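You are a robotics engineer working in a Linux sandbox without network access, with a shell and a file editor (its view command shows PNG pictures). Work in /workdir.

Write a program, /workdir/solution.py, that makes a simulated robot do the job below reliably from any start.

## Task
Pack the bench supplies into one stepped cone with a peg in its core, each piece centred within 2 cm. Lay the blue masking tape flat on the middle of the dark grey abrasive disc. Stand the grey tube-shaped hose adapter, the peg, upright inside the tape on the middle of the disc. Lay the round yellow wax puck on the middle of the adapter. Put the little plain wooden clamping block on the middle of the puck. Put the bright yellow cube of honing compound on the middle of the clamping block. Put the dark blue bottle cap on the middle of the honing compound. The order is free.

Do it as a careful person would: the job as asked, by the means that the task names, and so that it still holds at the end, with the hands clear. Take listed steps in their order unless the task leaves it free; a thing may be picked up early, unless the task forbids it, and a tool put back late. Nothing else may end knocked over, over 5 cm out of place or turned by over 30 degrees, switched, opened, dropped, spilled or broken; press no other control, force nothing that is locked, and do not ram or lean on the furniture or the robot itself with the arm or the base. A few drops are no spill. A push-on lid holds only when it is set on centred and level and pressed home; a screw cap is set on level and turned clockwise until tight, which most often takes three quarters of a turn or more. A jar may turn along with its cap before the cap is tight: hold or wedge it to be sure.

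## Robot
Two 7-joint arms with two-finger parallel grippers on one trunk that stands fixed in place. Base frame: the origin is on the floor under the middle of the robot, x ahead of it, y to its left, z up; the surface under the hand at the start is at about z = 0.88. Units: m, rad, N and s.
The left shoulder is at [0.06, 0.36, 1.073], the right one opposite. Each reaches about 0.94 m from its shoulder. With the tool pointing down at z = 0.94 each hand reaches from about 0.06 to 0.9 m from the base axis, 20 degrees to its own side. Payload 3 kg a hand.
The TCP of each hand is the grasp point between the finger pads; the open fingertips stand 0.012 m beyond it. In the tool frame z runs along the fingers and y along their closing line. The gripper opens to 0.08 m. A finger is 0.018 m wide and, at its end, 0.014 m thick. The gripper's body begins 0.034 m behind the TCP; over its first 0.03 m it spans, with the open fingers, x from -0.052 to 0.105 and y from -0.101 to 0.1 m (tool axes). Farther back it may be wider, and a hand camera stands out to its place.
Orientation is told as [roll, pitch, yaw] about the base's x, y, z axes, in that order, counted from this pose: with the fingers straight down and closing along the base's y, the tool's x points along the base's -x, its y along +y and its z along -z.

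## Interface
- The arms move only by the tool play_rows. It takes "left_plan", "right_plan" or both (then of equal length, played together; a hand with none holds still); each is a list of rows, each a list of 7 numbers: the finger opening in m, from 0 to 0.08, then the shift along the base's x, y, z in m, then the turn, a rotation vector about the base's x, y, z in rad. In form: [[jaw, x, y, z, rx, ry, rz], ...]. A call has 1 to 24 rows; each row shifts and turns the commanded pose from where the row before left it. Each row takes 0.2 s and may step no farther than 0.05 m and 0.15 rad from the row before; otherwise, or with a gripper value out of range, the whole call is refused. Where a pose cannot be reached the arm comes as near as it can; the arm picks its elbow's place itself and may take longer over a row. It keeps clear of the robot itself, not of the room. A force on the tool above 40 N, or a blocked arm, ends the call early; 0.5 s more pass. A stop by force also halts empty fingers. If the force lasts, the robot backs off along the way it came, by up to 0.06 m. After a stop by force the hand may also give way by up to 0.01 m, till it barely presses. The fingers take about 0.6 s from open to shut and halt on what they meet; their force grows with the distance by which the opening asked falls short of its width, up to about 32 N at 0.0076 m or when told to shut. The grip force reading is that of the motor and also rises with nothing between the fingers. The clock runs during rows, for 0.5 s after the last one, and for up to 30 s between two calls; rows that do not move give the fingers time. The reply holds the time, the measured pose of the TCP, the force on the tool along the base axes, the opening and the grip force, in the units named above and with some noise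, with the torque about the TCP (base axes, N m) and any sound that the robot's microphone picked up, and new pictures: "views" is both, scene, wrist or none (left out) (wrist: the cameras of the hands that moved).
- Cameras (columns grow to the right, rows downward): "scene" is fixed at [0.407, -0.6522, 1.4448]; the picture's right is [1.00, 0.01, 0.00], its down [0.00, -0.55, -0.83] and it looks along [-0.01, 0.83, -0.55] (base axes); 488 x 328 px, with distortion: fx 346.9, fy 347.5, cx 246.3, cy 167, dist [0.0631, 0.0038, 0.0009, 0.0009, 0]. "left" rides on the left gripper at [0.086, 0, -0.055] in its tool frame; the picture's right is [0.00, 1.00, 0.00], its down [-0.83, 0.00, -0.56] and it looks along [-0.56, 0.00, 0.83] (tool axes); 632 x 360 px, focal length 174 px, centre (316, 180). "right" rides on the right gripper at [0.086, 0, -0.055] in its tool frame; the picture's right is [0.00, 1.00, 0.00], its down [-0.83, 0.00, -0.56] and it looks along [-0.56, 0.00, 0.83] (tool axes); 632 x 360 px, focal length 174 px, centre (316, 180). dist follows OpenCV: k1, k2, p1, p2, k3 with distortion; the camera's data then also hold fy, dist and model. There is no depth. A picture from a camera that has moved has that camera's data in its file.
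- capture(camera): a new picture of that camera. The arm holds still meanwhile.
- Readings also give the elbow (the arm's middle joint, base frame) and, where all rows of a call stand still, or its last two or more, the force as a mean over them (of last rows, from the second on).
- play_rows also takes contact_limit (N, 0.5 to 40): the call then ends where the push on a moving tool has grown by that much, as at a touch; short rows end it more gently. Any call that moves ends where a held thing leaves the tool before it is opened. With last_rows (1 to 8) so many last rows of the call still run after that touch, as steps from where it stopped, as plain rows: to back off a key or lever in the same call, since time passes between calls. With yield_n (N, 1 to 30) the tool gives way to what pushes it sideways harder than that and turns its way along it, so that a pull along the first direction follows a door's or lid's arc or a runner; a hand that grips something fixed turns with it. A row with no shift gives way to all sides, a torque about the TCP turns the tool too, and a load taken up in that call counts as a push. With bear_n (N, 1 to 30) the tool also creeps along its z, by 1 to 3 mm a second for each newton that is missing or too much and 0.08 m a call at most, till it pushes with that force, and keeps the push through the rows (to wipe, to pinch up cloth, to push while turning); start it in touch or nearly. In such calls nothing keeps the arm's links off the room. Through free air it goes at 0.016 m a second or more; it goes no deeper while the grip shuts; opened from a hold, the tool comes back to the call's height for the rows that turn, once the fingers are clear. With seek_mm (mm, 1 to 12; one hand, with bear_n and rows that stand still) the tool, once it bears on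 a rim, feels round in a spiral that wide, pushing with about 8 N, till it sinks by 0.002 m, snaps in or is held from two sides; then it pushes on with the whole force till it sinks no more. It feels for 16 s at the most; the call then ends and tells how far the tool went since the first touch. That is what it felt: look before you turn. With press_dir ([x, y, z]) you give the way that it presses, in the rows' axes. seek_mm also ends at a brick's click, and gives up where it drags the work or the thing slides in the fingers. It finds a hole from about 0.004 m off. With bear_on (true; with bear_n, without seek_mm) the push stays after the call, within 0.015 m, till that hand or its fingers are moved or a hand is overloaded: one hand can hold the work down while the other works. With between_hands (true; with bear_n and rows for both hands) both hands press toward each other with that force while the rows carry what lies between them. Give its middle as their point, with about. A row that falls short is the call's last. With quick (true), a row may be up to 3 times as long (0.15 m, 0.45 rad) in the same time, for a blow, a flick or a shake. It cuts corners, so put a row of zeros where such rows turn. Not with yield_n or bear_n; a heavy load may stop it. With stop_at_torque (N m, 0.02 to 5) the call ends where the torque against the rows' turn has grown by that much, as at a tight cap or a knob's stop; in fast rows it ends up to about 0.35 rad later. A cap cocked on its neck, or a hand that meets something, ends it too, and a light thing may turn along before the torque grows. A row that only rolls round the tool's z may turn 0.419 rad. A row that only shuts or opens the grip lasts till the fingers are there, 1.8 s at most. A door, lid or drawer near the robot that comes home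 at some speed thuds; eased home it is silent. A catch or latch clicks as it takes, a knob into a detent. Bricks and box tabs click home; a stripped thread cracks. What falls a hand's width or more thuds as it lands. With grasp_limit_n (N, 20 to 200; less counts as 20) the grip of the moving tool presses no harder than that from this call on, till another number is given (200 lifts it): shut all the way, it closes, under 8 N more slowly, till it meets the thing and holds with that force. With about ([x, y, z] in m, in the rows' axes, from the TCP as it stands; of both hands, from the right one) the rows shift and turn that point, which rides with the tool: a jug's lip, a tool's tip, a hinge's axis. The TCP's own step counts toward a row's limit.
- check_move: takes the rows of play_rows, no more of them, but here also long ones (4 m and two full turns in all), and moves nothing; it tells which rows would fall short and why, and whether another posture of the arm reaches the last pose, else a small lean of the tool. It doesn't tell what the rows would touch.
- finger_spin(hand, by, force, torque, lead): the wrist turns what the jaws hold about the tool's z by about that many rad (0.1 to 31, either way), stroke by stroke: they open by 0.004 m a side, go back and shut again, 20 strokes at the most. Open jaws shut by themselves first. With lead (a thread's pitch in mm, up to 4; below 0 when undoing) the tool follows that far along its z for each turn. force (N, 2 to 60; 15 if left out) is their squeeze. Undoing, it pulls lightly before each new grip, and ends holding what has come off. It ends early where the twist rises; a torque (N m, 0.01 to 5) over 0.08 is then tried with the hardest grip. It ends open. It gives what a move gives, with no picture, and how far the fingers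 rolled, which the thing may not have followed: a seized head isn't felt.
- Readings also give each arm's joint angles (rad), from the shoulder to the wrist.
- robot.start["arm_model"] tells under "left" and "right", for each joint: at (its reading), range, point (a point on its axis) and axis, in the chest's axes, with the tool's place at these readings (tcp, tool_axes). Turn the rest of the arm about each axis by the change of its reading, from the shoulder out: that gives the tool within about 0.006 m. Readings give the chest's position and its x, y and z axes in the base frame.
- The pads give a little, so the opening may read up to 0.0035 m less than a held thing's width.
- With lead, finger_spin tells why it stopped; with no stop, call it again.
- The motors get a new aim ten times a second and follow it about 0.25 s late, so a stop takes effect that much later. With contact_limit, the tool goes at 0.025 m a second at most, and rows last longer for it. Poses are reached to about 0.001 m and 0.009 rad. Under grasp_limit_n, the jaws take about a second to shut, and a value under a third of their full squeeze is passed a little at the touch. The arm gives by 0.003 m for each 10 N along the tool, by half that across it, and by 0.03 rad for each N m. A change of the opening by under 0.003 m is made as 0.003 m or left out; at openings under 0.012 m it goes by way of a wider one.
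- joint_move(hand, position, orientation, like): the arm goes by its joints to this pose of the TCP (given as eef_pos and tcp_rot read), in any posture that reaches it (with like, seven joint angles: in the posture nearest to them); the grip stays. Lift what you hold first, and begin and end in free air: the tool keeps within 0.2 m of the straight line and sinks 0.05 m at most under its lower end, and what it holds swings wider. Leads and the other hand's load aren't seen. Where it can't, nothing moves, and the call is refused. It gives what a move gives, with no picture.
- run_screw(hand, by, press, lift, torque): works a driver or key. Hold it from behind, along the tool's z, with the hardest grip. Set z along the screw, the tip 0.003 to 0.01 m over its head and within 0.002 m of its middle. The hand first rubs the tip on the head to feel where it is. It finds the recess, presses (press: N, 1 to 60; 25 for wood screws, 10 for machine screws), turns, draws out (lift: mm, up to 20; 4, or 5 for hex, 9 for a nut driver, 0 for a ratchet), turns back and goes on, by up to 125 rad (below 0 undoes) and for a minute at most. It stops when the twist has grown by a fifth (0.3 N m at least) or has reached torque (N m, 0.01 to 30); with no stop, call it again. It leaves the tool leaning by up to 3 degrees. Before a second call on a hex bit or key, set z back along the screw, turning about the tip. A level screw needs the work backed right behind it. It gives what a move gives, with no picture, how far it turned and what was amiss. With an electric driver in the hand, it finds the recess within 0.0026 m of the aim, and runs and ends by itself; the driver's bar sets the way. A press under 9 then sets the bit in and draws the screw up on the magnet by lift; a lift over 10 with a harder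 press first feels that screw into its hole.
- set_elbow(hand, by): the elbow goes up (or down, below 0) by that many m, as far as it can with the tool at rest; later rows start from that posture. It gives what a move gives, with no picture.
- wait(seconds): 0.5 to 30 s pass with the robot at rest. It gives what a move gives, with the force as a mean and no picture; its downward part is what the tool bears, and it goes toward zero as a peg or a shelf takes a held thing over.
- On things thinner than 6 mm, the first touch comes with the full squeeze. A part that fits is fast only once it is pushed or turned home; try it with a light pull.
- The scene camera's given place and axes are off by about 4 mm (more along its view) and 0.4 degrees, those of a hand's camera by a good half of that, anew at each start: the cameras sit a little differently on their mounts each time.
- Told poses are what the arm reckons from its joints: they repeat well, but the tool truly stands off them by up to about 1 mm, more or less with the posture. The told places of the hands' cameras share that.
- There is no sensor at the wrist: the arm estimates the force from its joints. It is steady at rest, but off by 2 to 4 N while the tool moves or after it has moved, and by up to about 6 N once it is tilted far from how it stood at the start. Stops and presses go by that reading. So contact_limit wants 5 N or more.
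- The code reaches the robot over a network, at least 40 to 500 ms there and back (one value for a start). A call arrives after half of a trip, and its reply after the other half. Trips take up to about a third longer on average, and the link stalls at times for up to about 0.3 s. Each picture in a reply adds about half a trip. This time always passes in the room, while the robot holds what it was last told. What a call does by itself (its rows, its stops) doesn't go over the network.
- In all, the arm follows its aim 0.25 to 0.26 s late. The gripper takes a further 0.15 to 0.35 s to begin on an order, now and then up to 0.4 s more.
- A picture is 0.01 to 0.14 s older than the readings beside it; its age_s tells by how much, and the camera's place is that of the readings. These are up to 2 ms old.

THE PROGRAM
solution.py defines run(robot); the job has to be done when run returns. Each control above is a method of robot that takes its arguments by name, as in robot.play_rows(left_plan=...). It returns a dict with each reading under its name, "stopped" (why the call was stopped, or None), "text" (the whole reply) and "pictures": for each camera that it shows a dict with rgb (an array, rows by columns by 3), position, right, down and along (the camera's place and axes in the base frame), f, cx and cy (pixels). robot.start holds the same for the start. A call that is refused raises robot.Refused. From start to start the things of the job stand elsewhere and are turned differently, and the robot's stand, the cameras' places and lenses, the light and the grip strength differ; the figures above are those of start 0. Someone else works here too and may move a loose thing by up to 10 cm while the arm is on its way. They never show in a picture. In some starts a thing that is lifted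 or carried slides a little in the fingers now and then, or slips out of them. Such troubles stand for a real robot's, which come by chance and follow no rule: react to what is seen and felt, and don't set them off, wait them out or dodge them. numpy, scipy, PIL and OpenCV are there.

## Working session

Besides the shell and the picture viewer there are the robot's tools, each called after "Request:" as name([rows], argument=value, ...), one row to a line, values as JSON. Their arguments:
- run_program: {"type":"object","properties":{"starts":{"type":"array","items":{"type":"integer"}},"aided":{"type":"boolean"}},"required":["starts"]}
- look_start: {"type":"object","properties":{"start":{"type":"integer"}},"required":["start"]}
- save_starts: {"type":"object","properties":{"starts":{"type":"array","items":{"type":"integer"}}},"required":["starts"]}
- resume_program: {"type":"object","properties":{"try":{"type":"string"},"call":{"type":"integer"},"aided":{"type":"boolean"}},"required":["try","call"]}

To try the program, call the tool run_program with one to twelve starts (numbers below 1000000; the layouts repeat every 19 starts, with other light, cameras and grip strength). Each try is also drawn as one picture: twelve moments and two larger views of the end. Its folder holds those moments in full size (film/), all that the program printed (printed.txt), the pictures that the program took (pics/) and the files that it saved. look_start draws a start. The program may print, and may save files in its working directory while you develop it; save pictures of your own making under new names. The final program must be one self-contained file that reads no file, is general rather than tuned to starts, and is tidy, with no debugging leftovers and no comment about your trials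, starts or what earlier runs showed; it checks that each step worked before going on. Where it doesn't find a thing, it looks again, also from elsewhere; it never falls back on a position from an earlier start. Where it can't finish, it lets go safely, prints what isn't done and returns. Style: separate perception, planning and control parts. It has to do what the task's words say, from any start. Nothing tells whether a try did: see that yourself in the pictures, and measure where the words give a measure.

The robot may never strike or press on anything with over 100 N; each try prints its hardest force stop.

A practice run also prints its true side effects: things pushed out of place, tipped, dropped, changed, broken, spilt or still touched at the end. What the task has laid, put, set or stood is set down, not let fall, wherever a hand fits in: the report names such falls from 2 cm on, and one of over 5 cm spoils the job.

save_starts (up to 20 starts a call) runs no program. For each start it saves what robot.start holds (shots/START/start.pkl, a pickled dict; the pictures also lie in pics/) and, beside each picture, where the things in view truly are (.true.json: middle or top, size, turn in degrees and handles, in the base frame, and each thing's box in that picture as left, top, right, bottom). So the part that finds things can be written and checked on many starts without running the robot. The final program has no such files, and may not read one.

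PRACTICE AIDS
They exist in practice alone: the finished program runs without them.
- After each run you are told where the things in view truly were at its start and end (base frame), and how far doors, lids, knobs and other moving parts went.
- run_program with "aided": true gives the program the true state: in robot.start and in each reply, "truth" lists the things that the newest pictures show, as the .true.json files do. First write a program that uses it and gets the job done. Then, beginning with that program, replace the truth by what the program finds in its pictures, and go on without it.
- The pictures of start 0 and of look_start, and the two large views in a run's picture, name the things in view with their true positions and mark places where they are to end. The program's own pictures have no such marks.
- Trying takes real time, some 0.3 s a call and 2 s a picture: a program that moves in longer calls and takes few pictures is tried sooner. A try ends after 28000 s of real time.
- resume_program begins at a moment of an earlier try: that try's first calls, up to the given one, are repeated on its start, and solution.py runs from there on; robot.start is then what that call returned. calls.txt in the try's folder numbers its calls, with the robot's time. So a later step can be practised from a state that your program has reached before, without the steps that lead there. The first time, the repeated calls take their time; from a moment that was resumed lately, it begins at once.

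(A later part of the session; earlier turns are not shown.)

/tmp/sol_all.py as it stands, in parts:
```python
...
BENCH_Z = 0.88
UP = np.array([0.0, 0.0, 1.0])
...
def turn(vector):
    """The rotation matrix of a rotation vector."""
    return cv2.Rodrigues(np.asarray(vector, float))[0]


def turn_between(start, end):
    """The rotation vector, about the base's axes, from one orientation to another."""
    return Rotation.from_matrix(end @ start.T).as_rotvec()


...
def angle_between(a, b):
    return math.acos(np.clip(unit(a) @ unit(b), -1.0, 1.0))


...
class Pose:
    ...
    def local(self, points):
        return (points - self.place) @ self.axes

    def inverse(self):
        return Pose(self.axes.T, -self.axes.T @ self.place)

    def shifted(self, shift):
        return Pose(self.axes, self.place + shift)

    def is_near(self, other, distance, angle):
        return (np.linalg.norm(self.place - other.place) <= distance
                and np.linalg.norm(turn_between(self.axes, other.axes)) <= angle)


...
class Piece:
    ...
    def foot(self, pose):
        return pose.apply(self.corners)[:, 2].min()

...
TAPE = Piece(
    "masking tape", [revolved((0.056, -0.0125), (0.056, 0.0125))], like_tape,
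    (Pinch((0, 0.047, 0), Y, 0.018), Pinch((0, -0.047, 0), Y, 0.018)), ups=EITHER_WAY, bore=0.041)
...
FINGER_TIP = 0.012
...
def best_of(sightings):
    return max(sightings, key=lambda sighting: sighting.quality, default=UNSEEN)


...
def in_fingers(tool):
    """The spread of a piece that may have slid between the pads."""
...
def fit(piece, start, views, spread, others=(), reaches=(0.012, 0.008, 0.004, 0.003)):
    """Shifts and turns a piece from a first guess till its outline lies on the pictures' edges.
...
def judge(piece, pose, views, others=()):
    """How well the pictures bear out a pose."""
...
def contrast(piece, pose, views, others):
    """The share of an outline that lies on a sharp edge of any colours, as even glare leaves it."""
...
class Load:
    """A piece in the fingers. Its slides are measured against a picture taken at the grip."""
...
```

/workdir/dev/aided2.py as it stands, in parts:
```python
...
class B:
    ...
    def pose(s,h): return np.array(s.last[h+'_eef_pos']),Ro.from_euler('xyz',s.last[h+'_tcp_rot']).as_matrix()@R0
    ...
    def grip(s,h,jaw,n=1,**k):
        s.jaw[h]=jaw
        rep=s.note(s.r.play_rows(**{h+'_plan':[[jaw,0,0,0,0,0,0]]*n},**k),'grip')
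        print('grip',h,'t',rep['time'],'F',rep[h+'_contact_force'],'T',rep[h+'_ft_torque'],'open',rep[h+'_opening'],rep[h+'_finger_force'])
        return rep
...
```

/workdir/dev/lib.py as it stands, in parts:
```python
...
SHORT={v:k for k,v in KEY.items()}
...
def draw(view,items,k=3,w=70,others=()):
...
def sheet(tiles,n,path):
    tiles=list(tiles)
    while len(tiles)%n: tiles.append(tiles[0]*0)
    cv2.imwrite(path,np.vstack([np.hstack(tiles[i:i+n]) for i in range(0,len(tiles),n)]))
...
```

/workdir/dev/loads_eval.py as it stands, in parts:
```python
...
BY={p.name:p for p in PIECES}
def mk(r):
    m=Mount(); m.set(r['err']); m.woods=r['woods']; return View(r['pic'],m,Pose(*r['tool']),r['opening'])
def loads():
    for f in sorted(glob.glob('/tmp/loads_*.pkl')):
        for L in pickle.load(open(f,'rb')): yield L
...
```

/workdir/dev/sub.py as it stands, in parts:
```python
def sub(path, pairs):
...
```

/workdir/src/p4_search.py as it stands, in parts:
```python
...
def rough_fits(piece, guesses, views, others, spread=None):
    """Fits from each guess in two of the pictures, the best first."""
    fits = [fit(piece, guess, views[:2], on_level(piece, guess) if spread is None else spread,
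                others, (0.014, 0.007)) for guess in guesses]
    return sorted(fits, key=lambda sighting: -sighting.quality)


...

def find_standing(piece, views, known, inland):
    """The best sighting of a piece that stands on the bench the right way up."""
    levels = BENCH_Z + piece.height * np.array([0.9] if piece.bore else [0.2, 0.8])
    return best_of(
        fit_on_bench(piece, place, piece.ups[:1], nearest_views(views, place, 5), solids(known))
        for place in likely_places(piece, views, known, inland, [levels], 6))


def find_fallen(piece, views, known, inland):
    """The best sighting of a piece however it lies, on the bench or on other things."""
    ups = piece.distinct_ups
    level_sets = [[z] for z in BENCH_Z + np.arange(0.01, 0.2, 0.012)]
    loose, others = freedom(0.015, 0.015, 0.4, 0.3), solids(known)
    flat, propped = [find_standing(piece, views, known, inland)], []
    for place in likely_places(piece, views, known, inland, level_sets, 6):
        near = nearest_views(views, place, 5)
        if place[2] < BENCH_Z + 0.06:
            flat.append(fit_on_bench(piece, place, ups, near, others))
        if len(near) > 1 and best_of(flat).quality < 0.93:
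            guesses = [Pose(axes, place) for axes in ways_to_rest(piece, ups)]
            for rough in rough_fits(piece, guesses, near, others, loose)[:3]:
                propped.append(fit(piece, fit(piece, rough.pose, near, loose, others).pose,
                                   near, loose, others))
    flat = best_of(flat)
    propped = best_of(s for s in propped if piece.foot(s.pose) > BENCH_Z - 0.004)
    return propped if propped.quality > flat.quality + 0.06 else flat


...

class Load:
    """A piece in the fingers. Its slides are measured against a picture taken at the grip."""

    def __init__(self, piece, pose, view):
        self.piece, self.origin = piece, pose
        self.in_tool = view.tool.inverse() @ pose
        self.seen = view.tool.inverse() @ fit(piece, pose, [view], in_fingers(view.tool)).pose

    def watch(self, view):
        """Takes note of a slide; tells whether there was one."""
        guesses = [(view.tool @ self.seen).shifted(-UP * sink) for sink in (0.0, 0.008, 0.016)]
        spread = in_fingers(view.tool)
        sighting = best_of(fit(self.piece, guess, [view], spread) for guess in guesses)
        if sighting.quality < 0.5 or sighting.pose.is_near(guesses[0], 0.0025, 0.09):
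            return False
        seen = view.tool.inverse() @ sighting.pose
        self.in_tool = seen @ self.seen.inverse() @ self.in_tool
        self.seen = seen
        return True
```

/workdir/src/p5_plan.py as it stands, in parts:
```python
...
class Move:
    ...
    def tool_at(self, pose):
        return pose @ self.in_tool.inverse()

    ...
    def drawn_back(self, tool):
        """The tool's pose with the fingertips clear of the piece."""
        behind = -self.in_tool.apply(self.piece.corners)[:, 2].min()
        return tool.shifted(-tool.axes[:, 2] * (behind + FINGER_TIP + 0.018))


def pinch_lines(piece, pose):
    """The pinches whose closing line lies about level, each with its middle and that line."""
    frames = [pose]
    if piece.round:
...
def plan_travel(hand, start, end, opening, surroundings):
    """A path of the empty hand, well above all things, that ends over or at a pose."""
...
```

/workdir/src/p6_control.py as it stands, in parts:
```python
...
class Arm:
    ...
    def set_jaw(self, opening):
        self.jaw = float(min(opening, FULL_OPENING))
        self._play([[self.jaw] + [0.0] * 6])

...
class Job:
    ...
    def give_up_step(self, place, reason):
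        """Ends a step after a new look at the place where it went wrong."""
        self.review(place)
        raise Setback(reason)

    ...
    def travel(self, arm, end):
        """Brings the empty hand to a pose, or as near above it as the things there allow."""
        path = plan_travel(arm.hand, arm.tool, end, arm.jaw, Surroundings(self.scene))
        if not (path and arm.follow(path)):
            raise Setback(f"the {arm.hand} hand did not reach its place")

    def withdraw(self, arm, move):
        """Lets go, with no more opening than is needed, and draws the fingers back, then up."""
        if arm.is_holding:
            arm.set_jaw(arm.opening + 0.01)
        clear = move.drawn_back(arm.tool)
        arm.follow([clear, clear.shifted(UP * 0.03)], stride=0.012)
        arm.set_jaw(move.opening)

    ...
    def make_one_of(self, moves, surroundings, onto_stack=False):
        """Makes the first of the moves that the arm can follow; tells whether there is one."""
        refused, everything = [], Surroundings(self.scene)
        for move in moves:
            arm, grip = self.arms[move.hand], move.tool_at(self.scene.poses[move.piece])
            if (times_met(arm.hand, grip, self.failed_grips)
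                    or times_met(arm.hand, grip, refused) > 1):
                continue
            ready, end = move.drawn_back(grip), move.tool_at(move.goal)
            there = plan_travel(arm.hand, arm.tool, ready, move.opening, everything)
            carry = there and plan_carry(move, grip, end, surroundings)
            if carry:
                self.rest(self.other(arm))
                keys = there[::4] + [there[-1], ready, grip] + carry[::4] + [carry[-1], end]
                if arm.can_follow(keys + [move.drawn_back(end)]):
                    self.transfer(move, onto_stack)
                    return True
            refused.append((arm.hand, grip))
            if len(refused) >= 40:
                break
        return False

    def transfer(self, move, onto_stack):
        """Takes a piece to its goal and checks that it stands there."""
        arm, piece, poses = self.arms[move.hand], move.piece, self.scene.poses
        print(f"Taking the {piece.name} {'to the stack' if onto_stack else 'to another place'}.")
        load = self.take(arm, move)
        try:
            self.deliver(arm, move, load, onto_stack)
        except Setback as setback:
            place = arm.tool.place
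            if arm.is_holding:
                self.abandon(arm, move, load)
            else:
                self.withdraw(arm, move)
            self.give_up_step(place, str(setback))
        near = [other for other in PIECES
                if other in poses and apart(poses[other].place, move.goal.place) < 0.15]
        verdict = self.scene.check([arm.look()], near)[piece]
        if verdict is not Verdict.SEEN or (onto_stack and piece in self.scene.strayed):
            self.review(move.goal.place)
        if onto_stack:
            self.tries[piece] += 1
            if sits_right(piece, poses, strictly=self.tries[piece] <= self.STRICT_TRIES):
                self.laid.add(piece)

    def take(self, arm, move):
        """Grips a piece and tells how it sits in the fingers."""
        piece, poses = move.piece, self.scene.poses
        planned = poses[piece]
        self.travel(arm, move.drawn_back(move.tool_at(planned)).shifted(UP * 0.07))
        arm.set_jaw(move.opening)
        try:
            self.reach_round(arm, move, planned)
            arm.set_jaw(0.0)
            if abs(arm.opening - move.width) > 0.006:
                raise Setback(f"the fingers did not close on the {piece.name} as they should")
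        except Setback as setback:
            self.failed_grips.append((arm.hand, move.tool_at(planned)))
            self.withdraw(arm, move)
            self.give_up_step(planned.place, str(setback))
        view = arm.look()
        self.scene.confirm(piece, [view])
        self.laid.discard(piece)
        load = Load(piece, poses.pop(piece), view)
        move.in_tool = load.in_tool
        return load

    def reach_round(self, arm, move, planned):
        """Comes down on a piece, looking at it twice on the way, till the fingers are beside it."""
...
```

```bash
cd /workdir && grep -v '^$' runs/017_start41/printed.txt | awk '/#147 /{p=1} /#16[0-9] /{p=0} p' | cut -c1-190 | sed 's/F \[[^]]*\]//; s/stopped in row \([0-9]*\) (.* hand)/stop\1/'; cat /tmp/ld.txt; cat > /tmp/l2.py <<'E'
import sys; sys.path.insert(0,'/workdir/dev')
from loads_eval import *
for L in loads():
    p=BY[L['piece']]; v=mk(L['views'][0]); pose=Pose(*L['pose'])
    s=fit(p,pose,[v],in_fingers(v.tool)); t=L['views'][0]['truth']
    d=v.tool.local(s.pose.place)-v.tool.local(pose.place); rot=np.degrees(np.linalg.norm(turn_between(pose.axes,s.pose.axes)))
    e=v.tool.local(pose.place)-v.tool.local(np.array(t['centre'])) if t else np.zeros(3)
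    if np.linalg.norm(d)>.002 or rot>4 or np.linalg.norm(e)>.003: print(L['run'][4:],L['views'][0]['call'],SHORT[p],'lean%2.0f'%np.degrees(angle_between(v.tool.axes[:,2],-UP)),'q%.2f'%s.quality,'fit-belief',np.round(d*1e3).astype(int),'rot%.0f'%rot,'belief-true',np.round(e*1e3).astype(int))
E
python3 /tmp/l2.py
```

```text
   #147 t285.7 follow<reach_round<take r n5 [0.4904, -0.0525, 1.0565] [-0.005, 0.951, 0.316]  o 0.0578  
      confirm clamping block SEEN [ 0.4487 -0.0663  1.0246] q1.00
   #149 t289.5 follow<reach_round<take r n12 [0.4521, -0.0653, 1.0266] [0.0, 0.939, 0.33]  o 0.0578  
   #150 t291.6 set_jaw<take<transfer r n1 [0.4522, -0.0652, 1.0267] [0.0, 0.939, 0.33]  o 0.0397  
      confirm clamping block SEEN [ 0.4486 -0.0667  1.0246] q0.98
   #152 t295.8 follow<carry<deliver r n14 [0.448, -0.0662, 1.0476] [0.005, -0.632, 0.325]  o 0.0395  
      truth beeswax puck [0.452, -0.068, 0.99] 37.0 0 [0.979, 1.001]
      truth clamping block [0.469, -0.059, 1.035] -161.0 153 [1.013, 1.058]
      confirm wax puck SEEN [ 0.4532 -0.0674  0.9896] q1.00
      confirm hose adapter SEEN [ 0.4484 -0.0647  0.9336] q0.94
      confirm masking tape SEEN [ 0.4489 -0.0647  0.9011] q1.00
   #154 t298.7 follow<lower<deliver r n7 [0.4499, -0.0668, 1.0247] [0.005, -0.64, 0.324]  o 0.0396  
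      truth hose adapter [0.453, -0.063, 0.936] 176.0 4 [0.888, 0.984]
      truth beeswax puck [0.459, -0.066, 0.992] 37.0 4 [0.977, 1.006]
      truth clamping block [0.473, -0.059, 1.018] -161.0 168 [1.0, 1.036]
   #155 t301.3 follow<lower<deliver r n20 [0.4499, -0.067, 1.0196] [0.01, -0.636, 0.318]  o 0.0396 stop9: the force on the tool changed by as muc 
      truth hose adapter [0.45, -0.064, 0.934] 176.0 0 [0.889, 0.979]
      truth beeswax puck [0.453, -0.067, 0.99] 36.0 0 [0.979, 1.001]
      truth clamping block [0.473, -0.059, 1.015] -162.0 175 [1.0, 1.03]
   #156 t302.7 set_jaw<withdraw<deliver r n1 [0.4498, -0.0671, 1.0186] [0.0, -0.632, 0.324]  o 0.0496  
      truth clamping block [0.472, -0.06, 1.014] -162.0 180 [1.001, 1.027]
   #157 t305.2 follow<withdraw<deliver r n8 [0.4216, -0.0763, 1.0895] [0.0, -0.63, 0.325]  o 0.0496  
   #158 t306.6 set_jaw<withdraw<deliver r n1 [0.4217, -0.0764, 1.0896] [0.0, -0.632, 0.325]  o 0.0576  
      confirm clamping block SEEN [ 0.4742 -0.0591  1.0136] q0.95
      confirm wax puck SEEN [ 0.4532 -0.067   0.9896] q1.00
      confirm hose adapter SEEN [ 0.4478 -0.0647  0.9336] q0.89
      confirm masking tape SEEN [ 0.4489 -0.0647  0.9011] q1.00
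start28 43 compound lean 0 q0.98 fit-belief [ 1  0 -1] rot8 belief-true [0 0 0]
start28 113 compound lean24 q1.00 fit-belief [0 0 0] rot1 belief-true [-3  0  1]
start28 229 cap lean42 q0.93 fit-belief [-2  0  0] rot6 belief-true [ 0 -1  0]
start36 150 block lean54 q0.75 fit-belief [-8  0 -6] rot1 belief-true [ 0 -1  1]
start36 195 block lean54 q0.82 fit-belief [-9  0 -7] rot2 belief-true [0 0 0]
start36 249 compound lean 0 q0.98 fit-belief [ 2  0 -1] rot8 belief-true [-2  0  0]
start36 328 cap lean41 q0.96 fit-belief [-3  0  0] rot8 belief-true [0 1 0]
start38 131 block lean42 q0.73 fit-belief [-2  0  1] rot0 belief-true [ 2 -1 -2]
start38 148 block lean54 q0.65 fit-belief [-7  0 -6] rot1 belief-true [0 0 0]
start38 193 block lean54 q0.78 fit-belief [-7  0 -5] rot0 belief-true [ 1 -1 -1]
start38 244 compound lean15 q0.95 fit-belief [ 2  0 -2] rot1 belief-true [-2  0  1]
start38 293 cap lean54 q0.07 fit-belief [-4  0  1] rot9 belief-true [ 1 -1 -1]
start41 228 compound lean15 q0.98 fit-belief [ 3  0 -2] rot7 belief-true [-3  0  1]
start41 307 cap lean42 q0.82 fit-belief [-2  0  1] rot3 belief-true [0 0 0]
start41 337 cap lean54 q0.65 fit-belief [-5  0  1] rot10 belief-true [ 1  1 -1]
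start43 155 block lean54 q0.93 fit-belief [-1  0 -2] rot5 belief-true [-1  0 -1]
start43 182 block lean42 q0.70 fit-belief [-3  1  1] rot0 belief-true [ 2 -1 -1]
start43 234 compound lean 0 q0.99 fit-belief [ 2 -1 -1] rot5 belief-true [-1  1  0]
start46 134 block lean42 q0.75 fit-belief [0 0 0] rot1 belief-true [ 3 -3 -2]
start46 238 block lean54 q0.75 fit-belief [-6  0 -4] rot1 belief-true [1 0 0]
start46 289 compound lean 0 q0.99 fit-belief [0 0 0] rot5 belief-true [1 1 0]
start46 449 compound lean 0 q0.99 fit-belief [ 2  0 -1] rot7 belief-true [0 1 0]
start46 471 compound lean15 q0.96 fit-belief [ 2  0 -2] rot0 belief-true [0 1 1]
start46 502 compound lean 0 q1.00 fit-belief [1 0 0] rot8 belief-true [1 1 0]
start46 555 adapter lean 0 q0.84 fit-belief [ 0  0 -1] rot0 belief-true [3 0 0]
start46 708 adapter lean 0 q1.00 fit-belief [0 0 0] rot0 belief-true [3 1 0]
start46 778 compound lean 0 q0.99 fit-belief [0 0 1] rot7 belief-true [1 1 0]
start46 807 compound lean 0 q1.00 fit-belief [0 0 0] rot8 belief-true [2 0 0]
start46 860 adapter lean 0 q0.89 fit-belief [0 0 0] rot0 belief-true [3 1 0]
start46 1086 compound lean 0 q1.00 fit-belief [0 0 1] rot6 belief-true [2 1 0]
start46 1113 compound lean 0 q0.99 fit-belief [1 0 0] rot7 belief-true [1 1 0]
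```

```bash
cd /workdir && sleep 420; cat /tmp/ld.txt; cat > /tmp/l3.py <<'E'
import sys; sys.path.insert(0,'/workdir/dev')
from loads_eval import *
class L2:
    def __init__(s,piece,pose,view,ref,margin,minq):
        s.piece=piece; s.in_tool=view.tool.inverse()@pose; s.margin=margin; s.minq=minq
        f=fit(piece,pose,[view],in_fingers(view.tool))
        ok=ref and f.quality>.85 and f.pose.is_near(pose,.003,.16)
        s.seen=view.tool.inverse()@(f.pose if ok else pose)
    def watch(s,view):
        last=view.tool@s.seen; sp=in_fingers(view.tool)
        q=judge(s.piece,last,[view]).quality
        if q>1-s.margin: return False
        x,y,z=view.tool.axes.T
        G=[last]+[Pose(turn(y*a)@last.axes,last.place+x*i+z*k) for i in(-.01,0,.01) for k in (0,.009,.018) for a in (-.35,0,.35)]
        R=sorted((fit(s.piece,g,[view],sp,(),(.012,.007)) for g in G),key=lambda f:-f.quality)[:3]
        b=best_of(fit(s.piece,r.pose,[view],sp) for r in R)
        if b.quality<max(s.minq,q+s.margin) or b.pose.is_near(last,.0025,.09): return False
        seen=view.tool.inverse()@b.pose; s.in_tool=seen@s.seen.inverse()@s.in_tool; s.seen=seen; return True
VAR={'old':None,'noref.2':(0,.2,.7),'ref.2':(1,.2,.7),'noref.3':(0,.3,.75),'ref.3':(1,.3,.75),'ref.4':(1,.4,.75)}
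E={k:[] for k in VAR}; t0=time.time()
for L in loads():
    p=BY[L['piece']]; V=[mk(r) for r in L['views']]
    lds={k:Load(p,Pose(*L['pose']),V[0]) if a is None else L2(p,Pose(*L['pose']),V[0],*a) for k,a in VAR.items()}
    for r,v in list(zip(L['views'],V))[1:6]:
        o=''
        for k,ld in lds.items():
            sl=ld.watch(v)
            if r['truth']:
                e=np.linalg.norm((v.tool@ld.in_tool).place-r['truth']['centre']); E[k].append(e); o+=' %2.0f%s'%(e*1e3,'*' if sl else ' ')
        if r['truth'] and max(E[k][-1] for k in list(VAR)[1:])>.0042: print(L['run'][4:],r['call'],SHORT[p],o)
for k,e in E.items(): e=np.array(e); print(k,len(e),[int((e>x).sum()) for x in (.003,.004,.006,.01)])
print(time.time()-t0)
E
echo
```

```text
012_start30 290 291 9
012_start29 324 325 11
014_start32 166 167 6
012_start31 466 467 15
014_start33 198 199 7
014_start35 168 169 6
011_start24 206 207 7
014_start34 267 268 7
011_start25 171 172 6
011_start26 185 186 6
```

```bash
cd /workdir && cat /tmp/ld.txt; OMP_NUM_THREADS=1 timeout 570 python3 /tmp/l3.py
```

```text
012_start30 290 291 9
012_start29 324 325 11
014_start32 166 167 6
012_start31 466 467 15
014_start33 198 199 7
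014_start35 168 169 6
011_start24 206 207 7
014_start34 267 268 7
011_start25 171 172 6
011_start26 185 186 6
start28 155 cap  14* 14* 14* 14* 14* 14*
start28 157 cap  14  14  14  14  14  14 
start28 194 cap   2*  9*  9*  9*  9*  2 
start28 196 cap   3   9   9   9   9   1 
start28 198 cap   2   9   9   9   9   2 
start28 231 cap   1  12*  1  12*  1   1 
start28 233 cap   1  12   1  12   1   1 
start30 133 adapter   8   2*  2*  2*  2*  8 
start30 135 adapter   7   2   2   2   2   7 
start30 137 adapter   7   2   2   2   2   7 
start30 139 adapter   7   5   5   5   5   7 
start30 143 adapter   9   7   7   7   7   9 
start30 184 adapter   1*  1*  1* 12  12  12 
start30 186 adapter   2   2   2   2*  2* 13 
start30 205 puck   2*  3*  3*  3*  3*  6 
start31 88 adapter   5   2*  2*  2*  2*  5 
start31 90 adapter   6   3   3   3   3   6 
start31 313 adapter   7   7   7   7   7   7 
start31 315 adapter   6   6   6   6   6   6 
start31 317 adapter   7   3*  3*  7   7   7 
start31 319 adapter   7   3   3   2*  2*  7 
start31 323 adapter   7   3   3   2   2   7 
start36 306 cap   6*  6*  6*  6*  6*  6*
start36 308 cap   3*  6*  6*  6*  6*  6 
start36 310 cap   6*  5   5   5   5   5*
start36 314 cap   6   6   6   6   6   5 
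start36 330 cap   1  11*  1  11*  1   1 
start36 332 cap   1  11   1  11   1   1 
start36 334 cap   1  12   1  12   1   1 
start36 336 cap   1  11   1  11   1   1 
start36 362 cap   1   7*  7*  7*  7*  1 
start36 364 cap   6*  8   8   8   8  14*
start36 368 cap   6   7   7   7   7  14 
start36 423 cap  10* 11* 11* 11* 11* 11*
start36 425 cap  10  12  12  12  12  12 
start36 427 cap  16* 12  12  12  12  12 
start36 431 cap  16  12  12  12  12  12 
start36 433 cap  16  12  12  12  12  12 
start36 490 cap   1  18* 19* 18* 19*  1 
start36 492 cap   1  17  19  17  19  21*
start38 316 cap   1  14* 14* 14* 14* 14*
start38 318 cap   1  13  13  13  13  13 
start38 320 cap   1  13  13  13  13  13 
start38 346 cap   1  10* 10* 10* 10* 10*
start38 348 cap   5*  9   9   9   9   9 
start38 366 cap   3*  9*  5*  2   5*  2 
start38 368 cap   3   9   5   9*  5   9*
start38 370 cap   3   9   5   9   5   9 
start38 374 cap   3   8   5   8   5   8 
start41 287 cap   3* 14* 14* 14* 14* 14*
start41 289 cap   1*  8*  8*  8*  8* 14 
start41 291 cap   1   8   8   8   8   5*
start41 309 cap   4*  8*  8*  8*  8*  2 
start41 311 cap   3   8   8   8   8   5*
start41 313 cap   3   8   8   8   8   5 
start41 339 cap   5*  6*  6*  6*  6*  6*
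start41 341 cap   5   6   6   6   6   6 
start41 345 cap   5   6   6   6   6   6 
start46 136 block   3*  3*  3*  4   4   4 
start46 140 block   4*  4   4   5   5   5 
start46 424 cap   7* 17* 18* 17* 18* 18*
start46 428 cap   7  17  17  17  17  17 
start46 477 compound   4*  5   5   5   5   5 
old 455 [64, 42, 30, 8]
noref.2 455 [69, 50, 44, 21]
ref.2 455 [60, 44, 34, 15]
noref.3 455 [70, 53, 45, 22]
ref.3 455 [63, 48, 36, 16]
ref.4 455 [63, 50, 38, 19]
272.84136271476746
```

```bash
cd /workdir && cat > /tmp/l4.py <<'E'
import sys; sys.path.insert(0,'/workdir/dev')
from loads_eval import *
W={('28',155),('28',194),('28',231),('36',306),('36',330),('36',362),('36',490),('38',316),('38',366),('38',370),('41',287),('46',424),('41',153),('36',150),('36',152)}
T=[]
for L in loads():
    p=BY[L['piece']]
    for r in L['views']:
        if (L['run'][-2:],r['call']) in W:
            v=mk(r); v0=mk(L['views'][0]); pose=v.tool@(v0.tool.inverse()@Pose(*L['pose']))
            im=draw(v,[(p,pose)],k=2,w=64); im=np.clip(im*1.5,0,255).astype(np.uint8)
            cv2.putText(im,f"{L['run'][-2:]} {r['call']} q{judge(p,pose,[v]).quality:.2f} c{contrast(p,pose,[v],[]):.2f}",(2,12),0,.45,(0,0,255),1); T.append(im)
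sheet(T,5,'/tmp/s.png')
E
python3 /tmp/l4.py
```

```text
(no output)
```

View /tmp/s.png

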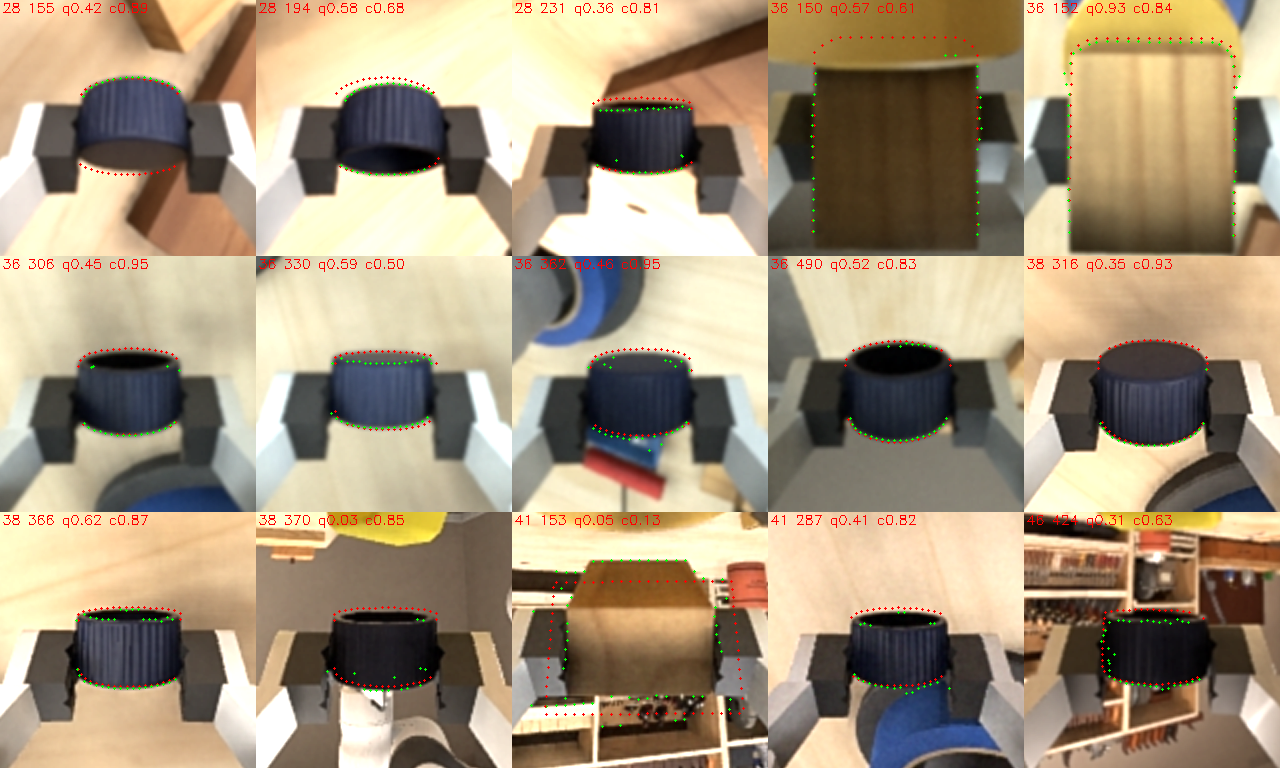

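```bash
cd /workdir && cat > /tmp/l5.py <<'E'
import sys; sys.path.insert(0,'/workdir/dev')
from loads_eval import *
import multiprocessing as mp
def cands(piece,last,view):
    sp=in_fingers(view.tool); x,y,z=view.tool.axes.T
    G=[Pose(turn(y*a)@last.axes,last.place+x*i+z*k) for i in(-.01,0,.01) for k in (0,.009,.018) for a in (-.35,0,.35)]
    R=sorted((fit(piece,g,[view],sp,(),(.012,.007)) for g in G),key=lambda f:-f.quality)[:3]
    return [fit(piece,p,[view],sp) for p in [last]+[r.pose for r in R]]
class L2:
    def __init__(s,piece,pose,view,ref,mq,mc,minq):
        s.piece=piece; s.in_tool=view.tool.inverse()@pose; s.a=mq,mc,minq
        f=fit(piece,pose,[view],in_fingers(view.tool))
        ok=ref and f.quality>.85 and f.pose.is_near(pose,.003,.16)
        s.seen=view.tool.inverse()@(f.pose if ok else pose)
    def watch(s,view):
        mq,mc,minq=s.a; last=view.tool@s.seen
        q=judge(s.piece,last,[view]).quality; c=contrast(s.piece,last,[view],[])
        if q>1-mq or c>1-mc: return False
        C=[(f.quality,contrast(s.piece,f.pose,[view],[]),f.pose) for f in cands(s.piece,last,view)]
        qn,cn,pose=max(C,key=lambda t:t[0]+t[1]); s.dbg=(q,c,qn,cn)
        if qn<max(minq,q+mq) or cn<c+mc or pose.is_near(last,.0025,.09): return False
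        seen=view.tool.inverse()@pose; s.in_tool=seen@s.seen.inverse()@s.in_tool; s.seen=seen; return True
VAR={'old':None,'noref':(0,.2,.15,.6),'ref':(1,.2,.15,.6),'ref2':(1,.2,.25,.6)}
def ev(L):
    p=BY[L['piece']]; V=[mk(r) for r in L['views'][:6]]; E=[]
    lds={k:Load(p,Pose(*L['pose']),V[0]) if a is None else L2(p,Pose(*L['pose']),V[0],*a) for k,a in VAR.items()}
    for r,v in list(zip(L['views'],V))[1:]:
        o=''; sl={k:ld.watch(v) for k,ld in lds.items()}
        if r['truth']:
            e=[np.linalg.norm((v.tool@ld.in_tool).place-r['truth']['centre']) for ld in lds.values()]; E.append(e)
            if sl['ref'] or sl['noref'] or (max(e[1:])>.005 and r is L['views'][:6][-1]): print(L['run'][4:],r['call'],SHORT[p],' '.join('%2.0f%s'%(x*1e3,'*' if s else ' ') for x,s in zip(e,sl.values())),np.round(getattr(lds['ref'],'dbg',0),2),flush=True)
    return E
with mp.Pool(2) as P: E=np.array([e for r in P.map(ev,list(loads()),2) for e in r])
for k,e in zip(VAR,E.T): print(k,len(e),[int((e>x).sum()) for x in (.003,.004,.006,.01)])
E
OMP_NUM_THREADS=1 timeout 570 python3 /tmp/l5.py
```

```text
start28 45 compound  1   1*  1   1  0
start29 46 compound  1   1*  1   1  0
start29 146 block  1   2*  1   1  0
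start28 194 cap  2*  9*  9*  9* [0.58 0.68 0.97 0.94]
start28 198 cap  2   9   9   9  [0.58 0.68 0.97 0.94]
start29 260 compound  2   2*  2   2  [0.65 0.68 0.94 0.99]
start30 112 tape  1*  1*  1*  1* [0.09 0.21 1.   0.97]
start30 184 adapter  1*  1* 12  12  [0.71 0.74 0.97 0.88]
start30 186 adapter  2   2   2* 13  [0.52 0.62 0.85 0.83]
start30 133 adapter  8   2*  2*  2* [0.6  0.64 0.97 0.93]
start30 205 puck  2*  3*  2*  2* [0.42 0.24 0.66 0.77]
start30 207 puck  2*  2*  2*  2* [0.16 0.23 0.99 0.68]
start31 63 adapter  1   3*  1   1  0
start30 143 adapter  9   7   7   7  [0.11 0.26 0.29 0.44]
start31 188 compound  1   2*  1   1  0
start31 88 adapter  5   2*  2*  2* [0.6  0.6  0.96 0.92]
start31 317 adapter  7   3*  3*  7  [0.74 0.54 1.   0.74]
start31 323 adapter  7   2   2   6  [0.74 0.54 1.   0.74]
start36 251 compound  1   1*  1   1  0
start41 87 puck  1*  1*  1*  1* [0.2  0.25 1.   0.96]
start41 153 block 22   1*  2*  2* [0.05 0.14 0.88 0.73]
start41 289 cap  1*  6*  6*  1  [0.44 0.76 0.89 0.94]
start41 291 cap  1   6   6   2  [0.44 0.76 0.89 0.94]
start46 999 tape  3*  2*  3*  3* [0.17 0.33 1.   0.99]
old 455 [64, 42, 30, 8]
noref 455 [28, 13, 8, 0]
ref 455 [29, 14, 9, 1]
ref2 455 [31, 16, 9, 2]
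```

```bash
cd /workdir && python3 - <<'E'
import sys; sys.path.insert(0,'dev')
from sub import sub
s=open('src/p4_search.py').read()
i=s.index('class Load:')
s=s[:i]+'''class Load:
    """A piece in the fingers. Its slides are measured against a picture taken at the grip."""

    def __init__(self, piece, pose, view):
        self.piece, self.origin = piece, pose
        self.in_tool = view.tool.inverse() @ pose
        sighting = fit(piece, pose, [view], in_fingers(view.tool))
        clear = sighting.quality > 0.85 and sighting.pose.is_near(pose, 0.003, 0.16)
        self.seen = view.tool.inverse() @ (sighting.pose if clear else pose)

    def watch(self, view):
        """Takes note of a slide that colours and edges both bear out; tells whether there was one."""
        last = view.tool @ self.seen
        quality, sharp = self._merits(last, view)
        if quality > 0.8 or sharp > 0.9:
            return False
        pose = max(self._slid_poses(last, view), key=lambda pose: sum(self._merits(pose, view)))
        new_quality, new_sharp = self._merits(pose, view)
        if (new_quality < max(0.6, quality + 0.2) or new_sharp < sharp + 0.1
                or pose.is_near(last, 0.0025, 0.09)):
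            return False
        seen = view.tool.inverse() @ pose
        self.in_tool = seen @ self.seen.inverse() @ self.in_tool
        self.seen = seen
        return True

    def _merits(self, pose, view):
        return judge(self.piece, pose, [view]).quality, contrast(self.piece, pose, [view], [])

    def _slid_poses(self, last, view):
        """The best fits among the ways in which the piece can shift and swing between the pads."""
        spread, (x, y, z) = in_fingers(view.tool), view.tool.axes.T
        guesses = [Pose(turn(swing * y) @ last.axes, last.place + aside * x + out * z)
                   for aside in (-0.01, 0.0, 0.01) for out in (0.0, 0.009, 0.018)
                   for swing in (-0.35, 0.0, 0.35)]
        starts = [rough.pose for rough in rough_fits(self.piece, guesses, [view], [], spread)[:3]]
        return [fit(self.piece, start, [view], spread).pose for start in [last] + starts]
'''
s=s.replace('"""Takes note of a slide that colours and edges both bear out; tells whether there was one."""','"""Takes note of a slide that both colours and edges show; tells whether there was one."""')
open('src/p4_search.py','w').write(s)
sub('p4_search.py',[
("""def find_standing(piece, views, known, inland):""",'''def is_possible(piece, pose, known):
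    """Whether a piece could lie so: not sunk into the bench, nor into another piece."""
    for other, at in known.items():
        middle = at.local(pose.place)
        if np.hypot(*middle[:2]) > other.bore - 0.005 and any(
                (part.planes @ np.r_[middle, 1.0]).max() < 0.002 for part in other.parts):
            return piece is TAPE    # whose middle is hollow
    return piece.foot(pose) > BENCH_Z - 0.004


def find_standing(piece, views, known, inland):'''),
("""    flat = best_of(flat)
    propped = best_of(s for s in propped if piece.foot(s.pose) > BENCH_Z - 0.004)
    return propped if propped.quality > flat.quality + 0.06 else flat
""","""    flat, propped = best_possible(flat), best_possible(propped)
    return propped if propped.quality > flat.quality + 0.06 else flat
"""),
("""        if len(near) > 1 and best_of(flat).quality < 0.93:""","""        if len(near) > 1 and best_possible(flat).quality < 0.93:"""),
("""    ups = piece.distinct_ups
    level_sets""","""    def best_possible(sightings):
        return best_of(s for s in sightings if s.pose and is_possible(piece, s.pose, known))

    ups = piece.distinct_ups
    level_sets"""),
])
sub('p5_plan.py',[
("""        return tool.shifted(-tool.axes[:, 2] * (behind + FINGER_TIP + 0.018))
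""",'''        return tool.shifted(-tool.axes[:, 2] * (behind + FINGER_TIP + 0.018))

    def overhead(self, tool):
        """The tool's pose for the first look at the piece."""
        return self.drawn_back(tool).shifted(UP * 0.07)
''')])
sub('p6_control.py',[
("there = plan_travel(arm.hand, arm.tool, ready, move.opening, everything)","there = plan_travel(arm.hand, arm.tool, move.overhead(grip), move.opening, everything)"),
("""        self.travel(arm, move.drawn_back(move.tool_at(planned)).shifted(UP * 0.07))
        arm.set_jaw(move.opening)
        try:
            self.reach_round(arm, move, planned)
""","""        self.failed_grips.append((arm.hand, move.tool_at(planned)))    # till it has worked
        self.travel(arm, move.overhead(move.tool_at(planned)))
        arm.set_jaw(move.opening)
        try:
            self.reach_round(arm, move, planned)
"""),
("""            self.failed_grips.append((arm.hand, move.tool_at(planned)))
            self.withdraw(arm, move)
            self.give_up_step(planned.place, str(setback))
""","""            self.withdraw(arm, move)
            self.give_up_step(planned.place, str(setback))
        self.failed_grips.pop()
""")])
E
grep -n "def is_possible" -A10 src/p4_search.py; awk 'length>100{print FILENAME": "FNR": "length}' src/*.py
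OMP_NUM_THREADS=1 timeout 560 python3 dev/loads_data.py 015_start120 015_start122 015_start123 015_start124 013_start116 013_start112 013_start113 013_start114 013_start115 013_start117 013_start118 013_start119
```

```text
179:def is_possible(piece, pose, known):
180-    """Whether a piece could lie so: not sunk into the bench, nor into another piece."""
181-    for other, at in known.items():
182-        middle = at.local(pose.place)
183-        if np.hypot(*middle[:2]) > other.bore - 0.005 and any(
184-                (part.planes @ np.r_[middle, 1.0]).max() < 0.002 for part in other.parts):
185-            return piece is TAPE    # whose middle is hollow
186-    return piece.foot(pose) > BENCH_Z - 0.004
187-
188-
189-def find_standing(piece, views, known, inland):
015_start120 171 172 6
015_start122 208 209 8
015_start123 164 165 6
015_start124 170 171 6
013_start116 189 190 7
013_start112 166 167 6
013_start113 170 171 6
013_start114 160 161 6
013_start115 187 188 6
013_start117 168 169 6
013_start118 171 172 6
013_start119 182 183 6
```

```bash
cd /workdir && ls && ls dev && wc -l src/*.py && cat dev/make.sh && cat dev/loads_eval.py
```

```text
dev
pics
runs
shots
solution.py
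src
start0
aided2.py
bed.py
ctl.py
data.py
drop.py
faces_data.py
flip.py
lib.py
loads_data.py
loads_eval.py
m0.png
m1.png
m2.png
m3.png
m4.png
make.sh
rel.py
rep.py
replay.py
scen.py
seg.sh
solution_v1.py
sub.py
tilts.py
tumble.py
wrap.py
z.png
z1.png
z2.png
  133 src/p1_model.py
  177 src/p2_pieces.py
  344 src/p3_see.py
  381 src/p4_search.py
  367 src/p5_plan.py
  423 src/p6_control.py
 1825 total
#!/bin/bash
cd /workdir; cat src/p[0-9]*.py > solution.py
[ -n "$1" ] && cat dev/wrap.py >> solution.py
[ "$1" = drop ] && cat dev/drop.py >> solution.py && echo "SEED = $2; PROB = $3" >> solution.py
[ "$1" = tumble ] && cat dev/tumble.py >> solution.py
[ "$1" = scen ] && cat dev/scen.py >> solution.py
[ "$1" = flip ] && cat dev/flip.py >> solution.py
python3 -m py_compile solution.py && wc -l solution.py; rm -rf __pycache__
import sys; sys.path.insert(0,'/workdir/dev')
from lib import *
BY={p.name:p for p in PIECES}
def mk(r):
    m=Mount(); m.set(r['err']); m.woods=r['woods']; return View(r['pic'],m,Pose(*r['tool']),r['opening'])
def loads():
    for f in sorted(glob.glob('/tmp/loads_*.pkl')):
        for L in pickle.load(open(f,'rb')): yield L
if __name__=='__main__':
  n=0; E=[]
  for L in loads():
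    p=BY[L['piece']]; V=[mk(r) for r in L['views']]; ld=Load(p,Pose(*L['pose']),V[0])
    if not L['views'][0]['truth']: continue
    t0=V[0].tool.local(np.array(L['views'][0]['truth']['centre'])); b0=ld.in_tool.place.copy()
    q0=judge(p,V[0].tool@ld.seen,[V[0]]).quality
    for r,v in zip(L['views'][1:],V[1:]):
        if not r['truth']: continue
        old=ld.in_tool; qo=judge(p,v.tool@ld.seen,[v]).quality
        slid=ld.watch(v); qn=judge(p,v.tool@ld.seen,[v]).quality
        t=v.tool.local(np.array(r['truth']['centre'])); e=np.linalg.norm(ld.in_tool.place-b0-(t-t0)); n+=1; E.append(e)
        if (slid or e>.003 or np.linalg.norm(t-t0)>.003) and len(sys.argv)>1:
            print(L['run'][4:],r['call'],SHORT[p],'SLID' if slid else '-   ','lean%2.0f'%np.degrees(angle_between(v.tool.axes[:,2],-UP)),'q0 %.2f old %.2f new %.2f'%(q0,qo,qn),'true',np.round((t-t0)*1e3).astype(int),'est',np.round((ld.in_tool.place-b0)*1e3).astype(int),'rot%2.0f'%np.degrees(np.linalg.norm(turn_between(old.axes,ld.in_tool.axes))))
  E=np.array(E); print(n,'err>2,3,4,6mm',[(E>x).sum() for x in (.002,.003,.004,.006)])
```

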